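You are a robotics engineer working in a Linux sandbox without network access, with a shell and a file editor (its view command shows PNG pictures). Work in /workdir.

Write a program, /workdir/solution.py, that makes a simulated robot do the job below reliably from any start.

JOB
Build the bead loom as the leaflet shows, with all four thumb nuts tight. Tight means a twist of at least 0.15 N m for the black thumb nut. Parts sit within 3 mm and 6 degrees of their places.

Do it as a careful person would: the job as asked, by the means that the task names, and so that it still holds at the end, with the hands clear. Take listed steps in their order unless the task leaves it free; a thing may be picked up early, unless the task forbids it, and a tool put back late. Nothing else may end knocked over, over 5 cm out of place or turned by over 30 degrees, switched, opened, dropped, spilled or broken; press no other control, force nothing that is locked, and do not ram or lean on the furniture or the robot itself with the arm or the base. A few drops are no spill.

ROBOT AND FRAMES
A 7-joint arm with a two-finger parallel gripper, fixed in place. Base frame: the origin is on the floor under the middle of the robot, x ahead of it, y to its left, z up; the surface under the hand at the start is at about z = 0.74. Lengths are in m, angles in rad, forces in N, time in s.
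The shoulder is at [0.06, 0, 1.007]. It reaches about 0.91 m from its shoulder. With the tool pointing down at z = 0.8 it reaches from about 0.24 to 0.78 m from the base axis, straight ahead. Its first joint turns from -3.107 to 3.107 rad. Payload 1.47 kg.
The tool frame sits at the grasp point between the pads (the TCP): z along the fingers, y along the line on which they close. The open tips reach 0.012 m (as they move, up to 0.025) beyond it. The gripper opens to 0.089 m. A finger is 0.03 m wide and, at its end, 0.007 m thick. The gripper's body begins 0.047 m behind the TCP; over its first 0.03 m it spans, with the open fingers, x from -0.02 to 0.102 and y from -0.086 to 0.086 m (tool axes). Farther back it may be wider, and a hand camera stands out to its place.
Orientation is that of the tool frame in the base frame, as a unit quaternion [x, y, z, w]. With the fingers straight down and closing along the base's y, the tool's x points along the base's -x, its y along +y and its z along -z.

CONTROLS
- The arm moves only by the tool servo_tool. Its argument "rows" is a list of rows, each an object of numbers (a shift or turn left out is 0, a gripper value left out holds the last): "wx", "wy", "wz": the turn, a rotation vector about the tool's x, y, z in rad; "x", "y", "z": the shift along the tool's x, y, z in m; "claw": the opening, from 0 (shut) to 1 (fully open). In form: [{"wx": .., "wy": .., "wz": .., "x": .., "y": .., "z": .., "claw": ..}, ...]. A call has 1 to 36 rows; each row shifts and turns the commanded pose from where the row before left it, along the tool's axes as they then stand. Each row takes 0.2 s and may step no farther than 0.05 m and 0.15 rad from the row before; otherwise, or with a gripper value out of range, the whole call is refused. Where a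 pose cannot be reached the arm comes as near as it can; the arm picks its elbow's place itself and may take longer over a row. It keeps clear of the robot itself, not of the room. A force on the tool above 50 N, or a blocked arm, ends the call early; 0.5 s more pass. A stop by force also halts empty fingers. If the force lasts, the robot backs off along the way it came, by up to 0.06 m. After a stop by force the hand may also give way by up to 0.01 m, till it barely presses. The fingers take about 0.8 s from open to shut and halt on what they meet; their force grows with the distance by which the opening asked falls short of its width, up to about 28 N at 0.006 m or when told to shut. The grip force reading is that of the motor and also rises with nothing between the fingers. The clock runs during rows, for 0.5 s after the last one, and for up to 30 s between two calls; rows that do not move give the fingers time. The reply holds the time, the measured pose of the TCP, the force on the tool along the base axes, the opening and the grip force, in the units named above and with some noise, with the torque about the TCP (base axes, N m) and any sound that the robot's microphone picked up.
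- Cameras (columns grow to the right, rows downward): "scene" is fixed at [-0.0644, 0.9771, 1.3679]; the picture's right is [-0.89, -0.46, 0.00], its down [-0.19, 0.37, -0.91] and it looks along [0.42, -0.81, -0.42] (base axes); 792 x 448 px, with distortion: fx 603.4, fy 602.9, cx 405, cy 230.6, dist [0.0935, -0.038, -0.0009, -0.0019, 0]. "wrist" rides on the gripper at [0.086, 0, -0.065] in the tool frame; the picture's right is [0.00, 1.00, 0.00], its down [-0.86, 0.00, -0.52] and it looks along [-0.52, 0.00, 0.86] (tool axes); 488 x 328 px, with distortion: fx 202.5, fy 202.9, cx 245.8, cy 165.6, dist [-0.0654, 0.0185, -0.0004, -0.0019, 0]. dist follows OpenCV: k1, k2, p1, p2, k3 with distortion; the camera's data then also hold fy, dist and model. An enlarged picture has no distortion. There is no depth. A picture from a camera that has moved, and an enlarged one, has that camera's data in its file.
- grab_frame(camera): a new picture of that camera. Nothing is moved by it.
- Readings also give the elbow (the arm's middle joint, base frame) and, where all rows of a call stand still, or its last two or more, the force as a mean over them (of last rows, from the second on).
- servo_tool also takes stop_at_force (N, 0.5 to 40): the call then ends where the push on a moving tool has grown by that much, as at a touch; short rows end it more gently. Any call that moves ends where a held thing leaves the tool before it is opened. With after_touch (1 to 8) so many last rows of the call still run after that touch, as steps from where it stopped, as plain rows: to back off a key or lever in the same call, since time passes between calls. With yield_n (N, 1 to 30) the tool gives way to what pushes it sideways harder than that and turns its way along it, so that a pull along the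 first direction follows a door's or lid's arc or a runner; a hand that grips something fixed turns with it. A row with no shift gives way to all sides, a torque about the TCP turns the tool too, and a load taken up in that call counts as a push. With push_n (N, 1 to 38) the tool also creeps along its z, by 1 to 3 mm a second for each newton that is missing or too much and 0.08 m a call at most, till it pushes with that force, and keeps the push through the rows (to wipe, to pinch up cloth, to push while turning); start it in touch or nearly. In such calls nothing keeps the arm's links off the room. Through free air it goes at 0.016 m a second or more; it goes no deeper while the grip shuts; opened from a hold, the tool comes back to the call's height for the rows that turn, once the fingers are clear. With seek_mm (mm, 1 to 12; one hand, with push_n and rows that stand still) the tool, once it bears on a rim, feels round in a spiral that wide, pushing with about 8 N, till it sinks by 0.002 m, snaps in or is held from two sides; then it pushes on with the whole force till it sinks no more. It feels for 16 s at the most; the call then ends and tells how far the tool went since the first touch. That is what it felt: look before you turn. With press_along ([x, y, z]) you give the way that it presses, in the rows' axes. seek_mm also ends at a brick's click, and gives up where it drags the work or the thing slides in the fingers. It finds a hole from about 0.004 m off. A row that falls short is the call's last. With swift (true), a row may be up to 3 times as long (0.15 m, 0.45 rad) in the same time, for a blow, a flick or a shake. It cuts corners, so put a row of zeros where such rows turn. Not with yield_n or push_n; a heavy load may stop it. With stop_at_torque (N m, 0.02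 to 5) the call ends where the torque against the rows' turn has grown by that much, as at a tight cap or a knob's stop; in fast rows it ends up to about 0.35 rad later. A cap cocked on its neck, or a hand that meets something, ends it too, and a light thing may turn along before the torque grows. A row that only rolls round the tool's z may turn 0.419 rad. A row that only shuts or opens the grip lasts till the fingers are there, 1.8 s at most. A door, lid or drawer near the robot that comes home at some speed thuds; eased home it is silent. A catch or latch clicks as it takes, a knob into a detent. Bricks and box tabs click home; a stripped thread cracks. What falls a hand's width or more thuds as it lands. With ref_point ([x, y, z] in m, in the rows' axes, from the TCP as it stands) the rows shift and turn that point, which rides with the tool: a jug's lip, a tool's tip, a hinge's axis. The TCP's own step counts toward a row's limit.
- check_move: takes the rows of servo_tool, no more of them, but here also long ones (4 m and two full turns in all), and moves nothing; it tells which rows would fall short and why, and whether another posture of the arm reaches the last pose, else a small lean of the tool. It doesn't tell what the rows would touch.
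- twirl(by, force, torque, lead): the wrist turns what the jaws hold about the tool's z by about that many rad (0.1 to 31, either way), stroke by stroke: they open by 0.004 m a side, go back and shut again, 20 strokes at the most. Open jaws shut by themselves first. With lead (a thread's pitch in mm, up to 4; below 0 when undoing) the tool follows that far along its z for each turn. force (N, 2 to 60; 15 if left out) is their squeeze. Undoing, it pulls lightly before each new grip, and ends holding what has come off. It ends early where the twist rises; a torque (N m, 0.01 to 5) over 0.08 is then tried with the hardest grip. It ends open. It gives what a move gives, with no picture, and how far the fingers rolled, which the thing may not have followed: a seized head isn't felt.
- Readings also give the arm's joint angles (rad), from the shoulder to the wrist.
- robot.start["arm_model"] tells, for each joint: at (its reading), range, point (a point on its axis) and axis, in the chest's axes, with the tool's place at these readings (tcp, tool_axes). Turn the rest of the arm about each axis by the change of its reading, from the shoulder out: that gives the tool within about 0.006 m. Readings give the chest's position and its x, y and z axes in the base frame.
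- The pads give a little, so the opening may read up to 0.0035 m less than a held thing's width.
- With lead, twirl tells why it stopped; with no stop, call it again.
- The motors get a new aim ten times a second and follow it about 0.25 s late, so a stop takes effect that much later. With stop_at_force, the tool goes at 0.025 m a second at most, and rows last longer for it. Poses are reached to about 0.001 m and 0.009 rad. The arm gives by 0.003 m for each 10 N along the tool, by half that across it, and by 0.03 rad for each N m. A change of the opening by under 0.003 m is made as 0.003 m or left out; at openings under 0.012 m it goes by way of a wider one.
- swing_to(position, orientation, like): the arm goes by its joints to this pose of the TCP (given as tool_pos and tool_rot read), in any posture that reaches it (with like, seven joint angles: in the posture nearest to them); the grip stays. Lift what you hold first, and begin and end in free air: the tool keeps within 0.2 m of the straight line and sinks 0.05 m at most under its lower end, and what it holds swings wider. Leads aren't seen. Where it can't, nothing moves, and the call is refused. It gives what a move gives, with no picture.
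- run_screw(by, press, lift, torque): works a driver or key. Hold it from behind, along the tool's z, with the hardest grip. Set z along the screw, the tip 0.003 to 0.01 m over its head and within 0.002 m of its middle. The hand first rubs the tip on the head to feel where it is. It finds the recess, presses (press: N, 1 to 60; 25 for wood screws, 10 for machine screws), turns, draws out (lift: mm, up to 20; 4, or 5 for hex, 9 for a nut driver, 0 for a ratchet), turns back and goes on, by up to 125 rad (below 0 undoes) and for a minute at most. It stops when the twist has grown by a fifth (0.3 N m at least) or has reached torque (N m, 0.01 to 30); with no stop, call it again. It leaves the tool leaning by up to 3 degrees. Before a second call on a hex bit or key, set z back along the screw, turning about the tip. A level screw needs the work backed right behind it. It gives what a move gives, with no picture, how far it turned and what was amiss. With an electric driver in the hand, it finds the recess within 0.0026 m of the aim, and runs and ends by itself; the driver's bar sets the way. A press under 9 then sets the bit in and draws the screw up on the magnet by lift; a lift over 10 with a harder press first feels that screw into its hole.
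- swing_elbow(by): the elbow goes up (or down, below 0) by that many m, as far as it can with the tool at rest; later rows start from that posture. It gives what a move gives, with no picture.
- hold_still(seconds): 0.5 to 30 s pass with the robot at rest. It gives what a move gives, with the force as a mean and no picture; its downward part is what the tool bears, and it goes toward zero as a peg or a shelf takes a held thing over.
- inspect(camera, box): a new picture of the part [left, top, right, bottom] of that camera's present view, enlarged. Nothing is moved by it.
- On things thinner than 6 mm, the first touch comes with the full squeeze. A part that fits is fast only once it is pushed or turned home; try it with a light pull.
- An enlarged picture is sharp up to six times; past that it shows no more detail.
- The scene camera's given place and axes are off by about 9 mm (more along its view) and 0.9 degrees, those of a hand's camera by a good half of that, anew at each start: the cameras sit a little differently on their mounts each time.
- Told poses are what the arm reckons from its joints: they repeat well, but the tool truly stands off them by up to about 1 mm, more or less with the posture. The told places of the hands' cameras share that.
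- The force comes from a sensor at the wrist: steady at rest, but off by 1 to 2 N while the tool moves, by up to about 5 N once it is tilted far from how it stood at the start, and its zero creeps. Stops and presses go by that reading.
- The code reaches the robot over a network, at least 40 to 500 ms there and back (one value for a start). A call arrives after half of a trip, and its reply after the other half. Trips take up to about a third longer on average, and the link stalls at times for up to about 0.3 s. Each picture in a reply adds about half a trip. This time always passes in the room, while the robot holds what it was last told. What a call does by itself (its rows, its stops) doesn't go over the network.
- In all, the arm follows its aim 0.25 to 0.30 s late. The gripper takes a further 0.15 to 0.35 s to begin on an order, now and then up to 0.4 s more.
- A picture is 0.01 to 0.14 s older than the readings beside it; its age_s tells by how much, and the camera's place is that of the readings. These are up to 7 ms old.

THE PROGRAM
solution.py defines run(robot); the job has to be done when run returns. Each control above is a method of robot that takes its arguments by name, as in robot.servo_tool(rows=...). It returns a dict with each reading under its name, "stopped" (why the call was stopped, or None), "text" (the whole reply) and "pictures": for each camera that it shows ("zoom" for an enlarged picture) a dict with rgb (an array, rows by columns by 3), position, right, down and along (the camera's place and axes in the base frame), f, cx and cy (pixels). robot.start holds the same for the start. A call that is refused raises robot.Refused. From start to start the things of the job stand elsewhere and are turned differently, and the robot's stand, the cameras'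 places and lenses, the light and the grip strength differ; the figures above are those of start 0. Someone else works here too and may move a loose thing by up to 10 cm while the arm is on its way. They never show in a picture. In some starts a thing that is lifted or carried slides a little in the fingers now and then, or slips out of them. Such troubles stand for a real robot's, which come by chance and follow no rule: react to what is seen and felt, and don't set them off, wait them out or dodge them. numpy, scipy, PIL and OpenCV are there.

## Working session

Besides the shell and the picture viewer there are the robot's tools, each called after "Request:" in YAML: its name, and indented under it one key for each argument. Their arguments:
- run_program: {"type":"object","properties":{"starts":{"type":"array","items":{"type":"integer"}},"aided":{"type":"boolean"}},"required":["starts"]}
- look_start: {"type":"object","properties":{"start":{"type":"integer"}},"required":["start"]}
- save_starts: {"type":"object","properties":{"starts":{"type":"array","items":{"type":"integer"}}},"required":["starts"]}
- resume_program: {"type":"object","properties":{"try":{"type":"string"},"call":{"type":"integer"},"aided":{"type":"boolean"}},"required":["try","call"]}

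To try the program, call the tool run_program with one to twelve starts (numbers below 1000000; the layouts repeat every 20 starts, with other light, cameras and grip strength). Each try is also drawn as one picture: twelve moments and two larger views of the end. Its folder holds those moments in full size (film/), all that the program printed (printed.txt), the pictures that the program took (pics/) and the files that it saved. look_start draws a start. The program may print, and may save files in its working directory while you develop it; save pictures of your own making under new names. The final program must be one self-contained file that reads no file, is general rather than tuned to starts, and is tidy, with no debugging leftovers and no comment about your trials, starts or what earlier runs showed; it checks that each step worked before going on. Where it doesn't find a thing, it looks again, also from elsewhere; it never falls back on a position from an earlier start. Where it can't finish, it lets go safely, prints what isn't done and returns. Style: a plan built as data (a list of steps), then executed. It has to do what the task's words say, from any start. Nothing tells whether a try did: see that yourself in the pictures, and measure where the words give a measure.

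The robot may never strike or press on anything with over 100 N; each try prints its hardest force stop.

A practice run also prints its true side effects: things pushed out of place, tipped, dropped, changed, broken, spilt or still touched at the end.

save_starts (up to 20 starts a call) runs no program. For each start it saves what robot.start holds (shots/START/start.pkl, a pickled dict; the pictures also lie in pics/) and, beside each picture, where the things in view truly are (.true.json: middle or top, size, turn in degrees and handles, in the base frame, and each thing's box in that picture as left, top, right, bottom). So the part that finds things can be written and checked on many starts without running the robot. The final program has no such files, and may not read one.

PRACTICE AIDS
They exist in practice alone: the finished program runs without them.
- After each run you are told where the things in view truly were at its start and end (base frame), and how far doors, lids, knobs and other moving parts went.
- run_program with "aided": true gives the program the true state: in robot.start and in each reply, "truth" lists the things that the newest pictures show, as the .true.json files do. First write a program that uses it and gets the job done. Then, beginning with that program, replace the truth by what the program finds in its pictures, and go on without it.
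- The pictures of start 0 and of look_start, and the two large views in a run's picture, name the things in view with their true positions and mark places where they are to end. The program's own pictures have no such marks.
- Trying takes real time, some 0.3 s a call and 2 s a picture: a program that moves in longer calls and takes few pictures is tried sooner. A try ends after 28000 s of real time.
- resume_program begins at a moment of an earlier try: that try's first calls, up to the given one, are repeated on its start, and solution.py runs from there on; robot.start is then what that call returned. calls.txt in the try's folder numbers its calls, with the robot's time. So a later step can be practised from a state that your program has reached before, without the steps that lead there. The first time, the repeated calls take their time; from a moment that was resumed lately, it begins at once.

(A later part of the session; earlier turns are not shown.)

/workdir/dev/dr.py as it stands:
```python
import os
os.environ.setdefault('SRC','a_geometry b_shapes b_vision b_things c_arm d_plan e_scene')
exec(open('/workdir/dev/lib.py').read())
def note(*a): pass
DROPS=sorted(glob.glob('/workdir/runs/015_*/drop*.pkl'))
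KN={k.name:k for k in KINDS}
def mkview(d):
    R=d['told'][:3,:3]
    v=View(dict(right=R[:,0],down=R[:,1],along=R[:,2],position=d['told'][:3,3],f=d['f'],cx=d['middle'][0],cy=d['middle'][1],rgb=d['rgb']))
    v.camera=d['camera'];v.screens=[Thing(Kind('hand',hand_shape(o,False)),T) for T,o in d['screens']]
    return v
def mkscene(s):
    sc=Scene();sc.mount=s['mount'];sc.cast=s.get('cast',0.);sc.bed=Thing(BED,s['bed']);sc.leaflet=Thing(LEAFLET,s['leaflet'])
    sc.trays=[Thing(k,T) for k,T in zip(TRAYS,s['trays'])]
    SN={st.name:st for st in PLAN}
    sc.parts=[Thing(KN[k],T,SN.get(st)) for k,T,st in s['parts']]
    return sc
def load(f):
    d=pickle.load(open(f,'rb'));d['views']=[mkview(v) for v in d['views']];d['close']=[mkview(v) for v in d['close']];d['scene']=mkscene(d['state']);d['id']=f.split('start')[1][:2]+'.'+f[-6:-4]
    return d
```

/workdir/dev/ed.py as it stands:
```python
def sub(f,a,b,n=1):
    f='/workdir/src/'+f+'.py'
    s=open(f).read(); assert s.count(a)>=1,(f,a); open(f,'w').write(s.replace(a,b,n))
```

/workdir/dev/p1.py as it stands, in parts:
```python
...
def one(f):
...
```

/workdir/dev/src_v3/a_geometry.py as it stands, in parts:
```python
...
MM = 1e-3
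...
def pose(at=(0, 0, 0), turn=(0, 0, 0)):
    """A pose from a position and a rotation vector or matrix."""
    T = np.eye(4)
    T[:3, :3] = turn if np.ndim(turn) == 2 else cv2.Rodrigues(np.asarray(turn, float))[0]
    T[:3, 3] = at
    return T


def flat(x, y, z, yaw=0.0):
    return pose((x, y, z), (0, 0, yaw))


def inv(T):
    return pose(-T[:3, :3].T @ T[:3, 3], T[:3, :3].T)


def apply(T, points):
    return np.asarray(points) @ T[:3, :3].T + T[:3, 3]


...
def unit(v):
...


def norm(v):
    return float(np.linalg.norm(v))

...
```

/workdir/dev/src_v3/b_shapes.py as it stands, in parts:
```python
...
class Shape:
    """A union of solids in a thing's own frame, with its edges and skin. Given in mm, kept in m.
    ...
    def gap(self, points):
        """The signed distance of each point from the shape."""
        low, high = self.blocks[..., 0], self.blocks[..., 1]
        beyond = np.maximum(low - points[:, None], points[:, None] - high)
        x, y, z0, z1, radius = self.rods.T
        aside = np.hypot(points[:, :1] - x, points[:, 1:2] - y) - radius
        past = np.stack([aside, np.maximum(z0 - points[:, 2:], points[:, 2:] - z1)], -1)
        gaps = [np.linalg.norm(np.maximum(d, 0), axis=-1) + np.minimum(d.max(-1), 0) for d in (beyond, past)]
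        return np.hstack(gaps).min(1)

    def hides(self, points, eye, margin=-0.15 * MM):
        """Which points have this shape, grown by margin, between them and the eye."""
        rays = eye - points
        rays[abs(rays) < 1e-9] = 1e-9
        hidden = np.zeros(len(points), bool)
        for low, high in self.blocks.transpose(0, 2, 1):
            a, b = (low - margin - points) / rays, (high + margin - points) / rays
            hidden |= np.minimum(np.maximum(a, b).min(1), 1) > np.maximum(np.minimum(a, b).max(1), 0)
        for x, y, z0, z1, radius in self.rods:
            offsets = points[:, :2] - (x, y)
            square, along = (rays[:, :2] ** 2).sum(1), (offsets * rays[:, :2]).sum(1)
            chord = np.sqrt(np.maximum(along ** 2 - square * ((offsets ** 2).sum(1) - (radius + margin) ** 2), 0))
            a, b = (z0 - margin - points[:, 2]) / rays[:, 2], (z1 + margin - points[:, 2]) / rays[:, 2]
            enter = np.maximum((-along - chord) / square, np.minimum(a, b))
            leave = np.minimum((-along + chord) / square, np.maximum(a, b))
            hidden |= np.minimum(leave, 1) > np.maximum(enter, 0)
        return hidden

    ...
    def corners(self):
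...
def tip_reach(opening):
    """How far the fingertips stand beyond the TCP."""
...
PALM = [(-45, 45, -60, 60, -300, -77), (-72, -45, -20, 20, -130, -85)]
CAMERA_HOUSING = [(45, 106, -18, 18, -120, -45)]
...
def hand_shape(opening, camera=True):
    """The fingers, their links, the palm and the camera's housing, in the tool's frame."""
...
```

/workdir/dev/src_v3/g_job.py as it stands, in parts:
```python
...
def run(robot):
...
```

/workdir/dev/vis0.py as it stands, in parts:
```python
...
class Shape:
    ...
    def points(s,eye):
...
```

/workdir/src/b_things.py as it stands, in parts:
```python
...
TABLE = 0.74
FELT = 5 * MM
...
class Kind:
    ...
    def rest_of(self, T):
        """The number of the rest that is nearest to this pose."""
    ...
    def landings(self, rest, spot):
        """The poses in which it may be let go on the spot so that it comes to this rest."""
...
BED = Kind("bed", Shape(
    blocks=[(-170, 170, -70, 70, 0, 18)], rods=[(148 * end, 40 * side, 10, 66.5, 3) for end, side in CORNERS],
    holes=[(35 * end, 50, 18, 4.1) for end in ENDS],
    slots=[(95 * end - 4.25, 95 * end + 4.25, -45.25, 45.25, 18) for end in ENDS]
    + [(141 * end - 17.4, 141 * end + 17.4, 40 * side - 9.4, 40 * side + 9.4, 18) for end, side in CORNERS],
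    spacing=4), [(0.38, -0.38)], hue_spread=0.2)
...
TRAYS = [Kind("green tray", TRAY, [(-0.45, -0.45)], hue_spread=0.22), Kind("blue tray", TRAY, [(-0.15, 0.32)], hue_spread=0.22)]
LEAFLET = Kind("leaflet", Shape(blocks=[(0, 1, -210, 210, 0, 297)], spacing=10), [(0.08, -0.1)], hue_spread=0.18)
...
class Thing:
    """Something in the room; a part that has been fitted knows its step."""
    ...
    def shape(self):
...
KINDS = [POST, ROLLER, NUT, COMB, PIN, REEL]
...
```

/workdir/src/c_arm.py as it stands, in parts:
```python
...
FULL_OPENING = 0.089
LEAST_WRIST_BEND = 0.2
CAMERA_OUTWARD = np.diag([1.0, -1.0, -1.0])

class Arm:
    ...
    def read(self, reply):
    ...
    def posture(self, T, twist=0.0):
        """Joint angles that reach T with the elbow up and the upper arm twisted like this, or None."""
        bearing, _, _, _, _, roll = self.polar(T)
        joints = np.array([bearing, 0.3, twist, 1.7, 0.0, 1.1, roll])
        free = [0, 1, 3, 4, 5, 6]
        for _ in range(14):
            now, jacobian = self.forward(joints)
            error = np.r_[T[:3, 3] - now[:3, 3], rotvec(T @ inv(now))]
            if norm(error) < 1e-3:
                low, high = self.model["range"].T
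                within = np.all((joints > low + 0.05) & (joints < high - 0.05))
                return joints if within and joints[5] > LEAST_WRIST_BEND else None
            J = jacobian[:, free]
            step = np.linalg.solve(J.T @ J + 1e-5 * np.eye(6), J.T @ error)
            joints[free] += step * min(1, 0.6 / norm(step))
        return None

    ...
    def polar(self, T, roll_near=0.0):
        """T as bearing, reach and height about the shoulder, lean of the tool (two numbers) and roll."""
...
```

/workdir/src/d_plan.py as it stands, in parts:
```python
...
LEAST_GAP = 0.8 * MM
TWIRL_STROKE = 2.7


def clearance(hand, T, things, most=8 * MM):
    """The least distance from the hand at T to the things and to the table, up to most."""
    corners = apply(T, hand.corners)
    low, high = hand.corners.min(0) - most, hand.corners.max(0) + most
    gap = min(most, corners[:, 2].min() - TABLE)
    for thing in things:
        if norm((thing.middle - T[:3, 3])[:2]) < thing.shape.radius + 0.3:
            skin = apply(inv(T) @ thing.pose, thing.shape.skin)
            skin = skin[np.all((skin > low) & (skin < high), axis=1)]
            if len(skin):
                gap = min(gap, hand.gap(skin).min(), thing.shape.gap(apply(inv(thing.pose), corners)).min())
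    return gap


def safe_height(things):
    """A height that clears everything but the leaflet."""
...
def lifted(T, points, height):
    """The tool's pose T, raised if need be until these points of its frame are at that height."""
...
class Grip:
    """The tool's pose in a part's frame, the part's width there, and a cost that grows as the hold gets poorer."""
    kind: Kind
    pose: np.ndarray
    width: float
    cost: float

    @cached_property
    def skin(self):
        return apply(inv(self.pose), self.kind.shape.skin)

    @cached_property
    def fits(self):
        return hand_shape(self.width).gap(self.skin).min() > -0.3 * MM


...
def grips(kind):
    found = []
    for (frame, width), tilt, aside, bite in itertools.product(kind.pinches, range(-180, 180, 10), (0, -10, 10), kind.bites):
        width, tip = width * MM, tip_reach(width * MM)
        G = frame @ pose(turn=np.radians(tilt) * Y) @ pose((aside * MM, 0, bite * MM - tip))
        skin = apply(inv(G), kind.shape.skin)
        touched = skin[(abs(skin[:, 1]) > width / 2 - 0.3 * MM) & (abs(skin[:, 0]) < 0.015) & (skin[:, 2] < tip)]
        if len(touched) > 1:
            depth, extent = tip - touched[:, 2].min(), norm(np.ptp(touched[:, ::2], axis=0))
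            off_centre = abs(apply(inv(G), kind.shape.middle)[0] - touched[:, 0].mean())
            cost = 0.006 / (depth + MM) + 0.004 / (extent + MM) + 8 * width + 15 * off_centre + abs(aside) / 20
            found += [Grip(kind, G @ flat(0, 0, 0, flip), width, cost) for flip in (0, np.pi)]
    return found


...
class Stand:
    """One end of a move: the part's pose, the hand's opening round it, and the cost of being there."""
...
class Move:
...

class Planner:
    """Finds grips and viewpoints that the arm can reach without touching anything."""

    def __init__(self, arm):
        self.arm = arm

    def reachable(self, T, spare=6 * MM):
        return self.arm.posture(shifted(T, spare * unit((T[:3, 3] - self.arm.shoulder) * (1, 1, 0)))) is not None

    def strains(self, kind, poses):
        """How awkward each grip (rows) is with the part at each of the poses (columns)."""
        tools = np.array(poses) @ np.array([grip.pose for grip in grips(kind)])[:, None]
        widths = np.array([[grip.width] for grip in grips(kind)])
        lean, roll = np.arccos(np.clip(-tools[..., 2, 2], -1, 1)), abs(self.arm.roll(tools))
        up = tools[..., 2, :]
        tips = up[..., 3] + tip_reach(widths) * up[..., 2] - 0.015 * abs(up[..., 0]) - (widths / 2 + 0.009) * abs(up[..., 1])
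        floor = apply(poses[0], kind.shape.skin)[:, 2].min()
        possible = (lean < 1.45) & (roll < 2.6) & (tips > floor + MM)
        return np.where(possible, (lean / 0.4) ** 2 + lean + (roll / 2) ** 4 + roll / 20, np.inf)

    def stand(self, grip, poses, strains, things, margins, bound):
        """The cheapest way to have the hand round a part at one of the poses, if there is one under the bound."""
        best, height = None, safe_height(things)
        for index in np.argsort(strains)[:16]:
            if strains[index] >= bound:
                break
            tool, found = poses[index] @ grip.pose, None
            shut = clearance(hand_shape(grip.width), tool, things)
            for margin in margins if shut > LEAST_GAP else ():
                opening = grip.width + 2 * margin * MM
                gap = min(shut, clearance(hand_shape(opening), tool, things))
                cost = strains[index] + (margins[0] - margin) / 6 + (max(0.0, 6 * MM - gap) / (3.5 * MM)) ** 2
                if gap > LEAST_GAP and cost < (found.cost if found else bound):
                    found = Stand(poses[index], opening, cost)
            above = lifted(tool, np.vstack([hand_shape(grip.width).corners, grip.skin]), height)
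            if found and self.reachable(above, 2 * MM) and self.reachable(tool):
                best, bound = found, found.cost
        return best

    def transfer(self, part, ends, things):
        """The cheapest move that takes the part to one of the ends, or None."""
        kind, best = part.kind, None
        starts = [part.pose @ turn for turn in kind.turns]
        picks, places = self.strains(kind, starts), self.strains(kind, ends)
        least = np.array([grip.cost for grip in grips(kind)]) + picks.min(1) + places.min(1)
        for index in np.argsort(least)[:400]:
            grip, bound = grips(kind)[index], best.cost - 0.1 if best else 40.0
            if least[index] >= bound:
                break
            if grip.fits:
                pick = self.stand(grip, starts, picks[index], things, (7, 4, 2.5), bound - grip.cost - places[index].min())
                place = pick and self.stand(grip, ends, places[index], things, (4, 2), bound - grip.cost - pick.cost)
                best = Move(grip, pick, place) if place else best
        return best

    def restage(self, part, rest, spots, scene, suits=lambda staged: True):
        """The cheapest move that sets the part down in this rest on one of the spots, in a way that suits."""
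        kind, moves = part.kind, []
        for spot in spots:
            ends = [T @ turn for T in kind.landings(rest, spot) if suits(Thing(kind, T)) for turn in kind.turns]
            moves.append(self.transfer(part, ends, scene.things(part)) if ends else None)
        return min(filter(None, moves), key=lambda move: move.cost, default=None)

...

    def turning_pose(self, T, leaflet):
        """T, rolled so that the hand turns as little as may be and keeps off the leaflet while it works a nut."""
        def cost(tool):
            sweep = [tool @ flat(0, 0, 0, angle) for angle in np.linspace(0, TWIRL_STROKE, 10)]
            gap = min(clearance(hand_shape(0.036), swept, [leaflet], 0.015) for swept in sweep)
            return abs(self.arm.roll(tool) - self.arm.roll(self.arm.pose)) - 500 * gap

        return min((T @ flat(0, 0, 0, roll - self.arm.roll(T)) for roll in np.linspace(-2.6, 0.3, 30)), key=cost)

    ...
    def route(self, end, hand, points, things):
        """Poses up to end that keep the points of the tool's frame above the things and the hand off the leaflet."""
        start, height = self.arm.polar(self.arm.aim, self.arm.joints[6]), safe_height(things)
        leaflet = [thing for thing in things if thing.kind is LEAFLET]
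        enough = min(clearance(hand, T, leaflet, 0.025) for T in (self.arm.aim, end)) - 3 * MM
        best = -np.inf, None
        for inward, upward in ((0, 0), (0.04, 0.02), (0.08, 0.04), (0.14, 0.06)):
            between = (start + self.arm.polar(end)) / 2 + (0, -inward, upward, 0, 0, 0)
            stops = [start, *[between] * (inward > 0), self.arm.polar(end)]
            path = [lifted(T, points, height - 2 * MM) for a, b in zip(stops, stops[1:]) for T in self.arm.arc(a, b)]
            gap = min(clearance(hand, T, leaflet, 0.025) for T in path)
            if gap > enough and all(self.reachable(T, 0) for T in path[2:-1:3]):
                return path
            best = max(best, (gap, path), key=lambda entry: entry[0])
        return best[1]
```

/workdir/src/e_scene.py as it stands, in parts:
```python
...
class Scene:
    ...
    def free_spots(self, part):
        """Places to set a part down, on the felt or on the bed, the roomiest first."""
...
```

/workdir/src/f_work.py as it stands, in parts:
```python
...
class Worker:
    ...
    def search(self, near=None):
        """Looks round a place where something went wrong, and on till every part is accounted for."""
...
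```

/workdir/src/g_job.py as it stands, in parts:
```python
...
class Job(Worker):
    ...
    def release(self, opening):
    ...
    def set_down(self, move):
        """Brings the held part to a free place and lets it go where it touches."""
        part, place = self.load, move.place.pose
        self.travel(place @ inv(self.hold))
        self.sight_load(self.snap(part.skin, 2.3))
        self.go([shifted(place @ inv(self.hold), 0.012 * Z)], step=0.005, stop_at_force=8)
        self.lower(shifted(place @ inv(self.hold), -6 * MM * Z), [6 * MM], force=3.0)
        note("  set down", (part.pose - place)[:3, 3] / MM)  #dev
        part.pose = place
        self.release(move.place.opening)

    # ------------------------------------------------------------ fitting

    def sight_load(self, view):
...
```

```bash
cd /workdir && export OMP_NUM_THREADS=1 OPENBLAS_NUM_THREADS=1; python - <<'E'
exec(open('/workdir/dev/ed.py').read())
s=open('/workdir/src/d_plan.py').read()
a=s.index('    def strains(');b=s.index('    def stand(')
s=s[:a]+'''    def strains(self, choices, poses):
        """How awkward each of these grips (rows) is with the part at each of the poses (columns)."""
        tools = np.array(poses) @ np.array([grip.pose for grip in choices])[:, None]
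        widths = np.array([[grip.width] for grip in choices])
        up, along = tools[..., 2, :], tools[..., :3, 2]
        lean, roll = np.arccos(np.clip(-up[..., 2], -1, 1)), abs(self.arm.roll(tools))
        outward = unit((tools[..., :3, 3] - WRIST_LENGTH * along - self.arm.shoulder) * (1, 1, 0))
        pitch = np.arctan2((along * outward).sum(-1), -up[..., 2])
        tips = up[..., 3] + tip_reach(widths) * up[..., 2] - 0.015 * abs(up[..., 0]) - (widths / 2 + 0.009) * abs(up[..., 1])
        body = up[..., 3] + (up[..., :3] @ Shape(blocks=PALM + CAMERA_HOUSING).corners.T).min(-1)
        floor = apply(poses[0], choices[0].kind.shape.skin)[:, 2].min()
        possible = (lean < 1.45) & (roll < 2.6) & (pitch < 0.8) & (tips > floor + MM) & (body > TABLE + 2 * MM)
        return np.where(possible, (lean / 0.4) ** 2 + lean + (roll / 2) ** 4 + roll / 20 + 4 * np.maximum(pitch, 0) ** 3, np.inf)

'''+s[b:]
a=s.index('    def transfer(');b=s.index('    def restage(')
s=s[:a]+'''    def transfer(self, part, ends, things):
        """The cheapest move that takes the part to one of the ends, or None."""
        starts, ends = ([T @ turn for T in poses for turn in part.kind.turns] for poses in ([part.pose], ends))
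        picks = self.strains(grips(part.kind), starts)
        usable = np.flatnonzero(np.isfinite(picks).any(1))
        if not len(usable) or not ends:
            return None
        choices, picks = [grips(part.kind)[index] for index in usable], picks[usable]
        places, best = self.strains(choices, ends), None
        least = np.array([grip.cost for grip in choices]) + picks.min(1) + places.min(1)
        for index in np.argsort(least)[:300]:
            grip, bound = choices[index], best.cost - 0.1 if best else 40.0
            if least[index] >= bound:
                break
            pick = self.stand(grip, starts, picks[index], things, (7, 4, 2.5), bound - grip.cost - places[index].min())
            place = pick and self.stand(grip, ends, places[index], things, (4, 2), bound - grip.cost - pick.cost)
            best = Move(grip, pick, place) if place else best
        return best

'''+s[b:]
a=s.index('    def restage(');b=s.index('    def turning_pose(')
s=s[:a]+'''    def restage(self, part, rests, spots, things):
        """The cheapest move that sets the part down on a spot, in the first of these rests that can be reached."""
        for rest in rests:
            move = cheapest(self.transfer(part, part.kind.landings(rest, spot), things) for spot in spots)
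            if move:
                return move
        return None

    def clear_away(self, part, scene):
        """A move that takes the part off the bed, or None."""
        spots = [spot for spot in scene.free_spots(part) if spot[2] < scene.bed.pose[2, 3] + 2 * FELT]
        return self.restage(part, part.kind.steady_rests, spots[:3], scene.things(part))

    def advance(self, part, seat, scene):
        """The next move on the part's way to the seat, or None, and whether it ends there.

        Where no good grip serves both ends, the part is first set down in a handier rest, or so that it can be.
        """
        kind, things, rest = part.kind, scene.things(part), part.kind.rest_of(part.pose)
        handier = [number for number in kind.steady_rests if number < rest]
        direct = self.transfer(part, [seat], things)
        if direct and (direct.place.cost < 4 or not handier):
            return direct, True
        spots = scene.free_spots(part)[:3]
        move = self.restage(part, handier, spots, things)
        if move or direct:
            return move or direct, not move
        for number, spot in itertools.product(sorted(kind.steady_rests, key=lambda number: number != rest), spots):
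            onward = {}
            for T in kind.landings(number, spot):
                staged = Thing(kind, T)
                move = self.transfer(part, [T], things)
                then = move and (self.restage(staged, handier, [spot], things) or self.transfer(staged, [seat], things))
                if then:
                    onward[move] = move.cost + then.cost
            if onward:
                return min(onward, key=onward.get), False
        return None, False

'''+s[b:]
open('/workdir/src/d_plan.py','w').write(s)
sub('d_plan','''class Planner:''','''def cheapest(moves):
    return min(filter(None, moves), key=lambda move: move.cost, default=None)


class Planner:''')
sub('d_plan','''    @cached_property
    def fits(self):
        return hand_shape(self.width).gap(self.skin).min() > -0.3 * MM
''','')
sub('d_plan','''        return apply(inv(self.pose), self.kind.shape.skin)

''','''        return apply(inv(self.pose), self.kind.shape.skin)
''')
sub('d_plan','''            found += [Grip(kind, G @ flat(0, 0, 0, flip), width, cost) for flip in (0, np.pi)]
    return found''','''            found += [Grip(kind, G @ flat(0, 0, 0, flip), width, cost) for flip in (0, np.pi)]
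    return [grip for grip in found if hand_shape(grip.width).gap(grip.skin).min() > -0.3 * MM]''')
sub('d_plan','TWIRL_STROKE = 2.7\n','TWIRL_STROKE = 2.7\nWRIST_LENGTH = 0.25\n')
sub('c_arm','''return joints if within and joints[5] > LEAST_WRIST_BEND else None''','''return joints if within and joints[5] > LEAST_WRIST_BEND and abs(joints[4]) < MOST_FOREARM_TWIST else None''')
sub('c_arm','LEAST_WRIST_BEND = 0.2\n','LEAST_WRIST_BEND = 0.3\nMOST_FOREARM_TWIST = 1.6\n')
sub('d_plan','''        for inward, upward in ((0, 0), (0.04, 0.02), (0.08, 0.04), (0.14, 0.06)):
            between = (start + self.arm.polar(end)) / 2 + (0, -inward, upward, 0, 0, 0)
            stops = [start, *[between] * (inward > 0), self.arm.polar(end)]
''','''        for inward, lean in itertools.product((0, 0.04, 0.08, 0.14), (1, 0)):
            between = (start + self.arm.polar(end)) / 2 * (1, 1, 1, lean, lean, 1) + (0, -inward, inward / 2, 0, 0, 0)
            stops = [start, *[between] * (inward > 0 or not lean), self.arm.polar(end)]
''')
sub('d_plan','path[2:-1:3]','path[2:-1:2]')
sub('g_job','''        part.pose = place
        self.release(move.place.opening)
''','''        self.release(move.place.opening)
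        self.scene.parts.remove(part)
        self.search(part.middle)
''')
E
python - <<'E'
import pickle,numpy as np
s=pickle.load(open('/workdir/shots/0/start.pkl','rb'));m=s['arm_model'];print(np.round(m['point'],3),m['tcp']);print([np.linalg.norm(np.array(m['tcp'])-p).round(3) for p in m['point']])
E
time timeout 570 python dev/p3.py | sort -k2,2 -k1,1
```

```text
[[ 0.06   0.     0.   ]
 [ 0.06   0.     0.   ]
 [ 0.114  0.19   0.216]
 [ 0.153  0.16   0.233]
 [ 0.392 -0.093  0.281]
 [ 0.392 -0.093  0.281]
 [ 0.436 -0.154  0.184]] [0.4364, -0.1545, 0.0344]
[np.float64(0.408), np.float64(0.408), np.float64(0.506), np.float64(0.468), np.float64(0.258), np.float64(0.258), np.float64(0.15)]
60.10 comb r2 w58 1.6/3.8/11.7 16>70 [ d0.0 b0.74 j5 0.4  d0.1 b0.76 j5 -0.6  d0.1 b1.25 j5 -0.2] r1 w8 0.5/0.0/0.3 0>0 [ d0.0 b0.80 j5 -0.0  d0.5 b0.83 j5 -0.0  d0.4 b0.97 j5 -0.2] r1 w8 0.7/5.9/3.8 50>40 [ d0.3 b0.94 j5 1.0  d0.0 b1.16 j5 0.0  d0.2 b1.25 j5 -0.2] 28s
61.10 comb r2 w58 2.2/2.6/13.8 10>80 [ d0.0 b1.21 j5 0.2  d0.1 b0.91 j5 1.6  d0.0 b0.85 j5 -0.2] r1 w58 0.7/0.1/0.1 0>0 [ d0.0 b0.89 j5 -0.0  d0.2 b0.87 j5 -0.0  d0.3 b0.88 j5 -0.2] r1 w8 0.5/5.8/3.8 50>40 [ d0.4 b0.61 j5 1.3  d0.1 b0.80 j5 0.0  d0.3 b1.25 j5 -0.2] 20s
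61.11 comb r2 NONE 5s
62.11 comb r2 w58 2.2/4.9/14.6 10>80 [ d0.5 b0.71 j5 0.2  d0.8 b0.66 j5 1.3  d0.3 b1.34 j5 -0.0] r1 w8 0.5/0.0/0.1 0>0 [ d0.2 b1.15 j5 0.0  d0.4 b1.05 j5 0.0  d0.4 b1.10 j5 -0.2] r1 w8 0.7/5.9/3.8 50>40 [ d0.3 b0.72 j5 1.2  d0.3 b0.85 j5 -0.1  d0.1 b1.33 j5 -0.2] 22s
63.10 comb r2 w58 2.2/2.5/13.9 10>80 [ d0.0 b1.32 j5 -0.1  d0.2 b1.12 j5 1.3  d0.1 b1.20 j5 -0.2] r1 NONE 96s
65.11 comb r2 w58 1.9/2.0/10.8 22>70 [ d0.1 b1.39 j5 0.3  d0.7 b0.86 j5 1.4  d0.2 b0.79 j5 -0.2] r1 w58 0.7/0.1/0.0 0>0 [ d0.0 b1.09 j5 0.0  d0.3 b1.10 j5 0.0  d0.0 b1.15 j5 -0.2] r1 w8 0.5/8.1/2.3 60>30 [ d0.5 b0.81 j5 1.3  d0.3 b1.05 j5 -0.1  d0.1 b1.36 j5 -0.2] 59s
66.10 comb r2 NONE 3s
66.11 comb r2 w58 1.5/1.9/1.4 0>0 [ d0.2 b0.77 j5 -0.0  d0.0 b0.76 j5 0.0  d0.1 b0.77 j5 -0.2] r2 w58 2.2/2.5/14.2 10>80 [ d0.2 b1.02 j5 0.0  d0.6 b1.03 j5 -1.0  d0.1 b1.31 j5 -0.2] r1 w8 0.5/0.0/0.1 0>0 [ d0.1 b0.87 j5 0.0  d0.3 b0.87 j5 0.0  d0.4 b0.92 j5 -0.2] r1 w8 0.5/3.9/5.7 40>50 [ d0.3 b0.62 j5 1.1  d0.0 b0.73 j5 0.4  d0.2 b1.28 j5 -0.2] 12s
68.11 comb r2 w58 1.9/1.3/1.4 0>0 [ d0.2 b0.98 j5 -0.0  d0.1 b0.76 j5 -0.0  d0.0 b0.78 j5 -0.2] r2 w58 2.2/2.4/13.7 10>80 [ d0.1 b1.07 j5 -0.0  d0.2 b0.86 j5 -1.5  d0.2 b1.02 j5 -0.2] r1 w8 1.0/4.4/5.8 40>50 [ d0.2 b0.34 j5 1.3  d0.2 b0.41 j5 0.4  d0.1 b1.22 j5 -0.2] 3s
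69.10 comb r2 NONE 1s
70.10 comb r2 w58 1.8/1.7/10.7 18>70 [ d0.3 b1.29 j5 0.0  d0.6 b0.88 j5 -1.3  d0.2 b0.95 j5 -0.2] r1 w8 0.5/0.0/0.3 0>0 [ d0.1 b0.80 j5 -0.0  d0.4 b0.84 j5 -0.0  d0.3 b0.96 j5 -0.2] r1 w8 0.7/6.0/4.0 50>40 [ d0.4 b0.93 j5 0.9  d0.1 b1.09 j5 -0.3  d0.0 b1.26 j5 -0.2] 28s
60.13 pin r1 NONE 44s
61.13 pin r1 w8 3.0/8.1/3.8 50>40 [ d0.4 b1.21 j5 0.7  d0.5 b1.86 j5 0.4  d0.3 b1.29 j5 -0.2] 0s
62.12 pin r1 w8 2.9/0.2/0.6 0>0 [ d0.1 b1.15 j5 0.0  d0.1 b0.98 j5 0.0  d0.1 b1.03 j5 -0.2] r1 w8 3.0/7.3/3.8 50>40 [ d0.4 b0.62 j5 1.3  d0.4 b0.78 j5 -0.4  d0.3 b1.32 j5 -0.2] 19s
64.13 pin r1 NONE 65s
65.12 pin r1 w8 3.0/7.2/4.0 50>40 [ d0.8 b0.90 j5 -1.0  d0.4 b1.07 j5 -0.6  d0.6 b1.53 j5 -0.2] 0s
65.13 pin r1 NONE 47s
66.12 pin r1 w8 3.5/4.1/5.9 40>50 [ d0.3 b0.76 j5 1.0  d0.2 b0.70 j5 -0.7  d0.4 b1.22 j5 -0.2] 0s
67.13 pin r1 w8 2.7/4.4/8.0 30>60 [ d0.0 b1.00 j5 -0.4  d0.2 b1.01 j5 -1.3  d0.5 b0.95 j5 -0.2] 0s
68.12 pin r1 w8 3.0/5.4/3.9 43>40 [ d0.3 b0.48 j5 1.0  d0.3 b0.64 j5 0.5  d0.1 b1.34 j5 -0.2] 1s
68.13 pin r1 w8 2.0/2.0/8.1 27>60 [ d0.1 b1.27 j5 -0.3  d0.9 b0.90 j5 -1.2  d0.5 b0.90 j5 -0.2] 0s
70.12 pin r1 w8 2.0/2.3/10.6 11>70 [ d0.3 b1.00 j5 0.2  d0.2 b0.79 j5 1.4  d0.4 b0.79 j5 -0.2] 1s
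70.13 pin r1 w8 2.3/1.9/8.0 24>60 [ d0.4 b1.17 j5 -0.4  d0.7 b0.56 j5 1.2 BAD d1.5 b1.10 j5 -0.2] 4s
67.00 post r1 w18 1.2/5.2/5.7 40>50 [ d0.0 b0.72 j5 1.0  d0.0 b0.87 j5 0.4  d0.2 b1.22 j5 -0.2] r0 w18 0.5/0.0/0.0 0>0 [ d0.0 b0.70 j5 0.0  d0.1 b0.73 j5 0.0  d0.3 b1.02 j5 -0.2] 6s
67.01 post r2 w18 0.6/0.0/0.2 0>0 [ d0.1 b0.90 j5 -0.0  d0.1 b0.77 j5 0.0  d0.0 b0.78 j5 -0.2] r2 w18 0.5/5.8/3.8 50>40 [ d0.1 b0.80 j5 -1.3  d0.3 b0.67 j5 0.4  d0.0 b1.22 j5 -0.2] r0 w18 0.4/0.0/0.0 0>0 [ d0.0 b0.70 j5 0.0  d0.0 b0.72 j5 0.0  d0.2 b1.03 j5 -0.2] 4s
67.03 post r2 w18 1.2/3.9/5.8 40>50 [ d0.0 b1.03 j5 -0.6  d0.2 b0.84 j5 1.1  d0.5 b1.04 j5 -0.2] r0 w34 0.6/0.5/0.2 0>0 [ d0.1 b1.05 j5 0.0  d0.1 b0.74 j5 0.0  d0.3 b0.76 j5 -0.2] 6s
70.00 post r3 w34 1.4/5.8/3.8 50>40 [ d1.1 b0.44 j5 1.3  d0.4 b0.85 j5 0.1  d0.7 b1.23 j5 -0.2] r0 w18 0.4/0.0/0.1 0>0 [ d0.1 b0.73 j5 -0.0  d0.2 b0.74 j5 0.0  d0.1 b0.91 j5 -0.2] 1s
70.01 post r4 w34 1.2/2.9/8.1 30>60 [ d0.1 b1.00 j5 -0.2  d0.1 b0.90 j5 1.3  d0.5 b0.87 j5 -0.2] r0 w18 0.4/0.0/0.1 0>0 [ d0.1 b0.73 j5 -0.0  d0.3 b0.74 j5 -0.0  d0.1 b0.83 j5 -0.2] 1s
70.03 post r4 w34 1.7/7.7/3.8 50>40 [ d0.2 b0.92 j5 -1.1  d0.3 b1.04 j5 -0.0  d0.1 b1.21 j5 -0.2] 0s
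61.15 reel r1 w30 1.4/4.6/3.9 43>40 [ d0.4 b0.47 j5 1.3  d0.1 b0.63 j5 0.4  d0.1 b1.30 j5 -0.2] 2s
63.14 reel r1 w30 1.3/4.5/2.5 43>30 [ d0.4 b1.21 j5 0.8  d0.5 b1.33 j5 0.5  d0.4 b1.52 j5 -0.0] 3s
64.14 reel r1 w30 1.6/2.3/4.4 30>43 [ d0.1 b1.05 j5 -0.3  d0.3 b0.69 j5 -1.3  d0.4 b0.69 j5 -0.2] r0 w30 1.2/0.0/0.1 0>0 [ d0.1 b0.75 j5 -0.0  d0.0 b0.76 j5 -0.0  d0.1 b0.84 j5 -0.2] 4s
66.14 reel r1 w30 2.6/4.3/2.6 42>33 [ d0.2 b0.55 j5 1.2  d0.5 b0.71 j5 0.1  d0.4 b1.24 j5 -0.2] r0 w30 1.2/0.0/0.1 0>0 [ d0.2 b0.82 j5 0.0  d0.3 b0.72 j5 -0.0  d0.3 b0.74 j5 -0.2] 6s
67.14 reel r1 w30 1.4/4.3/2.6 40>33 [ d0.7 b0.32 j5 -1.3  d0.4 b0.49 j5 0.0  d0.7 b1.20 j5 -0.2] r0 w30 1.2/0.0/0.1 0>0 [ d0.1 b0.75 j5 0.0  d0.3 b0.76 j5 0.0  d0.2 b0.85 j5 -0.2] 3s
67.15 reel r1 w30 1.6/2.2/4.4 30>43 [ d0.2 b1.11 j5 -0.0  d0.6 b0.70 j5 1.2  d1.0 b0.70 j5 -0.2] r0 w30 1.2/0.0/0.1 0>0 [ d0.1 b0.74 j5 0.0  d0.4 b0.74 j5 0.0  d0.3 b0.77 j5 -0.2] 2s
68.15 reel r1 w30 2.8/2.8/4.4 33>43 [ d0.2 b1.31 j5 -0.5  d0.2 b0.80 j5 -1.1  d0.1 b0.80 j5 -0.2] r0 w30 1.2/0.0/0.1 0>0 [ d0.1 b0.80 j5 -0.0  d0.1 b0.80 j5 0.0  d0.1 b0.84 j5 -0.2] 6s
70.15 reel r1 w30 1.6/2.4/4.4 30>43 [ d0.2 b1.11 j5 0.3  d0.7 b0.64 j5 -1.1  d0.0 b0.68 j5 -0.2] r0 w30 1.2/0.0/0.1 0>0 [ d0.1 b0.70 j5 -0.0  d0.3 b0.71 j5 -0.0  d0.3 b0.75 j5 -0.2] 3s
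61.07 thumb r1 w32 1.9/1.9/0.6 24>12 [ d0.0 b1.10 j5 -0.4  d0.4 b0.58 j5 -0.3  d0.3 b0.59 j5 -0.2] r1 w16 0.7/1.0/8.9 18>56 [ d0.1 b1.07 j5 0.2  d0.3 b1.16 j5 -0.5  d0.0 b1.24 j5 -0.2] r0 w24 1.1/0.0/0.1 0>0 [ d0.1 b0.76 j5 -0.0  d0.1 b0.78 j5 -0.0  d0.3 b0.85 j5 -0.2] 266s
61.09 thumb r1 w32 2.2/2.9/0.5 18>12 [ d0.1 b1.09 j5 0.2  d0.1 b0.60 j5 -0.3  d0.0 b0.61 j5 -0.2] r1 w16 0.7/1.0/8.9 18>56 [ d0.1 b1.07 j5 0.2  d0.3 b1.16 j5 -0.5  d0.0 b1.23 j5 -0.2] r0 w24 1.1/0.0/0.1 0>0 [ d0.1 b0.76 j5 -0.0  d0.1 b0.78 j5 -0.0  d0.1 b0.92 j5 -0.2] 213s
65.07 thumb r2 w32 3.0/2.4/5.1 30>42 [ d0.3 b0.80 j5 0.7  d0.2 b0.87 j5 -0.4  d0.1 b1.21 j5 -0.2] r1 w32 1.9/6.2/2.6 48>26 [ d0.0 b0.54 j5 1.4  d0.2 b0.71 j5 0.1  d0.0 b1.23 j5 -0.2] r0 w24 1.1/0.0/0.1 0>0 [ d0.1 b0.80 j5 0.0  d0.2 b0.82 j5 -0.0  d0.0 b1.04 j5 -0.2] 57s
real	9m30.025s
user	0m0.323s
sys	0m0.044s
```

```bash
cd /workdir && export OMP_NUM_THREADS=1 OPENBLAS_NUM_THREADS=1; cat > dev/p4.py <<'E'
exec(open('/workdir/dev/p1.py').read())
import cProfile,pstats
print({k.name:(len(grips(k)),len(k.shape.skin)) for k in KINDS},[len(k.shape.skin) for k in (BED,TRAYS[0],LEAFLET)])
cProfile.run('[one(f) for f in DROPS]','/tmp/prof')
pstats.Stats('/tmp/prof').sort_stats('cumtime').print_stats(18)
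E
timeout 500 python dev/p4.py 65.07 65.11 | cut -c1-150
```

```text
{'post': (4272, 1049), 'roller': (476, 754), 'thumb nut': (2408, 545), 'comb': (4200, 925), 'pin': (1838, 273), 'reel': (1864, 747)} [3516, 3404, 1314
65.07 thumb z-0 r2 w32 3.0/2.4/5.1 30>42 | r1 w32 1.9/6.2/2.6 48>26 | r0 w24 1.3/1.1/1.2 19>20 66s
65.11 comb z5 lean r2 w58 1.9/2.0/10.8 22>70 | r1 w58 0.7/0.1/0.0 0>0 | r1 w8 0.5/8.1/2.3 60>30 71s
Sat Dec 26 20:47:06 2026    /tmp/prof

         68762980 function calls (68646418 primitive calls) in 136.843 seconds

   Ordered by: cumulative time
   List reduced from 218 to 18 due to restriction <18>

   ncalls  tottime  percall  cumtime  percall filename:lineno(function)
        1    0.000    0.000  136.848  136.848 {built-in method builtins.exec}
        1    0.002    0.002  136.848  136.848 <string>:1(<module>)
       95    0.003    0.000  136.845    1.440 <string>:19(one)
        6    0.002    0.000  136.455   22.743 d_plan:162(advance)
       66    0.089    0.001  134.463    2.037 d_plan:130(transfer)
     9575    0.490    0.000  130.791    0.014 d_plan:111(stand)
    43888   12.805    0.000   93.327    0.002 d_plan:12(clearance)
260466/143904    0.079    0.000   66.270    0.000 {built-in method builtins.min}
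       28    0.000    0.000   65.088    2.325 d_plan:149(restage)
        4    0.000    0.000   65.088   16.272 d_plan:84(cheapest)
       16    0.003    0.000   65.088    4.068 d_plan:152(<genexpr>)
   219358   16.447    0.000   51.147    0.000 b_shapes:32(gap)
  2463439   41.052    0.000   41.052    0.000 {method 'reduce' of 'numpy.ufunc' objects}
     9921    0.104    0.000   33.401    0.003 d_plan:94(reachable)
     9921    1.556    0.000   33.114    0.003 c_arm:40(posture)
   622543    0.262    0.000   19.843    0.000 {method 'max' of 'numpy.ndarray' objects}
    76516    4.154    0.000   18.383    0.000 c_arm:29(forward)
```

```bash
cd /workdir && export OMP_NUM_THREADS=1 OPENBLAS_NUM_THREADS=1; python - <<'E'
exec(open('/workdir/dev/ed.py').read())
s=open('/workdir/src/b_shapes.py').read()
a=s.index('        low, high = self.blocks[..., 0]');b=s.index('    def hides(')
s=s[:a]+'''        columns = np.ascontiguousarray(points.T)[:, None]
        low, high = self.blocks.T[..., None]
        x, y, z0, z1, radius = self.rods.T[..., None]
        beyond = np.maximum(low - columns, columns - high)
        past = np.array([np.hypot(columns[0] - x, columns[1] - y) - radius, np.maximum(z0 - columns[2], columns[2] - z1)])
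        gaps = [np.sqrt((np.maximum(d, 0) ** 2).sum(0)) + np.minimum(d.max(0), 0) for d in (beyond, past)]
        return np.vstack(gaps).min(0)

'''+s[b:]
open('/workdir/src/b_shapes.py','w').write(s)
sub('d_plan','''        outward = unit((tools[..., :3, 3] - WRIST_LENGTH * along - self.arm.shoulder) * (1, 1, 0))
        pitch = np.arctan2((along * outward).sum(-1), -up[..., 2])
''','''        wrist = tools[..., :3, 3] - WRIST_LENGTH * along - self.arm.shoulder
        pitch = np.arctan2((along * unit(wrist * (1, 1, 0))).sum(-1), -up[..., 2])
''')
sub('d_plan','''        possible = (lean < 1.45) & (roll < 2.6) & (pitch < 0.8) & (tips > floor + MM) & (body > TABLE + 2 * MM)
''','''        possible = ((lean < 1.45) & (roll < 2.6) & (pitch < 0.8) & (np.linalg.norm(wrist, axis=-1) < WRIST_REACH)
                    & (tips > floor + MM) & (body > TABLE + 2 * MM))
''')
sub('d_plan','WRIST_LENGTH = 0.25\n','WRIST_LENGTH, WRIST_REACH = 0.247, 0.722\n')
sub('d_plan','''    corners = apply(T, hand.corners)
    low, high = hand.corners.min(0) - most, hand.corners.max(0) + most
    gap = min(most, corners[:, 2].min() - TABLE)
    for thing in things:
        if norm((thing.middle - T[:3, 3])[:2]) < thing.shape.radius + 0.3:
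            skin = apply(inv(T) @ thing.pose, thing.shape.skin)
            skin = skin[np.all((skin > low) & (skin < high), axis=1)]
            if len(skin):
                gap = min(gap, hand.gap(skin).min(), thing.shape.gap(apply(inv(thing.pose), corners)).min())
    return gap
''','''    corners, back = apply(T, hand.corners), inv(T)
    gap = min(most, corners[:, 2].min() - TABLE)
    middles = apply(back, [thing.middle for thing in things])
    for thing, away in zip(things, hand.gap(middles)):
        if gap > 0 and away < thing.shape.radius + most:
            gap = min(gap, thing.shape.gap(apply(inv(thing.pose), corners)).min())
            gap = min(gap, hand.gap(apply(back @ thing.pose, thing.shape.skin)).min()) if gap > 0 else gap
    return gap
''')
s=open('/workdir/src/d_plan.py').read()
a=s.index('    def stand(');b=s.index('    def transfer(')
s=s[:a]+'''    def stand(self, grip, poses, strains, things, margins, bound):
        """The cheapest way to have the hand round a part at one of the poses, if there is one under the bound."""
        best = None
        for index in np.argsort(strains)[:8]:
            if strains[index] >= bound:
                break
            tool, found = poses[index] @ grip.pose, None
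            shut = clearance(hand_shape(grip.width), tool, things)
            for margin in margins if shut > LEAST_GAP else ():
                opening = grip.width + 2 * margin * MM
                gap = min(shut, clearance(hand_shape(opening), tool, things))
                cost = strains[index] + (margins[0] - margin) / 6 + (max(0.0, 6 * MM - gap) / (3.5 * MM)) ** 2
                if gap > LEAST_GAP and cost < (found.cost if found else bound):
                    found = Stand(poses[index], opening, cost)
                if gap > 6 * MM:
                    break
            bulk = np.vstack([hand_shape(grip.width).corners, grip.skin])
            if found and self.reachable(lifted(tool, bulk, safe_height(things)), 2 * MM) and self.reachable(tool):
                best, bound = found, found.cost
        return best

'''+s[b:]
a=s.index('    def advance(');b=s.index('    def turning_pose(')
s=s[:a]+'''    def advance(self, part, seat, scene):
        """The next move on the part's way to the seat, or None, and whether it ends there.

        Where no good grip serves both ends, the part is first stood on its foot, or set down in another rest
        from which it can get on.
        """
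        kind, things, rest = part.kind, scene.things(part), part.kind.rest_of(part.pose)
        handier = [number for number in kind.steady_rests if number < rest]
        direct = self.transfer(part, [seat], things)
        if direct and (direct.place.cost < 4 or 0 not in handier):
            return direct, True
        spots = scene.free_spots(part)[:3]
        move = self.restage(part, [0] * (0 in handier), spots, things)
        if move or direct:
            return move or direct, not move
        if not self.transfer(part, [part.pose], things):
            return None, False
        for number in sorted(set(kind.steady_rests) - {0}, key=lambda number: number != rest and number > rest - 1):
            for spot in spots:
                totals = {}
                for T in kind.landings(number, spot):
                    staged, goals = Thing(kind, T), [goal for goal in handier if goal < number]
                    move = self.transfer(part, [T], things)
                    then = move and (self.transfer(staged, [seat], things) or self.restage(staged, goals, [spot], things))
                    totals[move] = move.cost + then.cost if then else np.inf
                if min(totals.values()) < np.inf:
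                    return min(totals, key=totals.get), False
        return self.restage(part, handier, spots, things), False

'''+s[b:]
open('/workdir/src/d_plan.py','w').write(s)
E
timeout 500 python dev/p4.py 65.07 65.11 61.07| cut -c1-150
```

```text
{'post': (4272, 1049), 'roller': (476, 754), 'thumb nut': (2408, 545), 'comb': (4200, 925), 'pin': (1838, 273), 'reel': (1864, 747)} [3516, 3404, 1314
61.07 thumb z-0 lean r1 w32 1.9/1.9/0.7 24>12 | r1 w16 0.7/1.0/8.9 18>56 | r0 w24 1.3/0.7/1.1 14>20 63s
65.07 thumb z-0 r2 w32 3.2/4.2/3.3 40>32 | r1 w16 0.7/1.0/8.8 18>56 | r0 w24 1.1/1.9/0.7 24>10 48s
65.11 comb z5 lean r2 w58 1.9/0.2/1.2 2>0 | r2 w58 1.5/1.2/1.2 0>0 | r2 w58 1.5/1.2/1.2 0>0 | r2 w58 1.5/1.2/1.2 0>0 | r2 w58 1.5/1.2/1.2 0>0 | r2 w58
Sat Dec 26 20:50:13 2026    /tmp/prof

         70788489 function calls (70386038 primitive calls) in 150.049 seconds

   Ordered by: cumulative time
   List reduced from 218 to 18 due to restriction <18>

   ncalls  tottime  percall  cumtime  percall filename:lineno(function)
        1    0.000    0.000  150.055  150.055 {built-in method builtins.exec}
        1    0.001    0.001  150.055  150.055 <string>:1(<module>)
       95    0.002    0.000  150.054    1.580 <string>:19(one)
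       12    0.009    0.001  149.823   12.485 d_plan:163(advance)
      726    0.183    0.000  144.823    0.199 d_plan:131(transfer)
    18293    0.840    0.000  127.436    0.007 d_plan:110(stand)
605149/202698    0.156    0.000  101.428    0.001 {built-in method builtins.min}
      173    0.001    0.000   98.572    0.570 d_plan:150(restage)
      143    0.001    0.000   98.571    0.689 d_plan:82(cheapest)
      294    0.020    0.000   98.569    0.335 d_plan:153(<genexpr>)
    94438    2.391    0.000   83.806    0.001 d_plan:12(clearance)
   464017   49.877    0.000   66.230    0.000 b_shapes:32(gap)
    18255    0.170    0.000   39.119    0.002 d_plan:92(reachable)
    18255    1.800    0.000   38.481    0.002 c_arm:40(posture)
    81040    4.634    0.000   20.167    0.000 c_arm:29(forward)
     1452    9.389    0.006   17.040    0.012 d_plan:95(strains)
  3469836   16.597    0.000   16.597    0.000 {method 'reduce' of 'numpy.ufunc' objects}
  3041236   13.837    0.000   14.419    0.000 a_geometry:33(apply)
```

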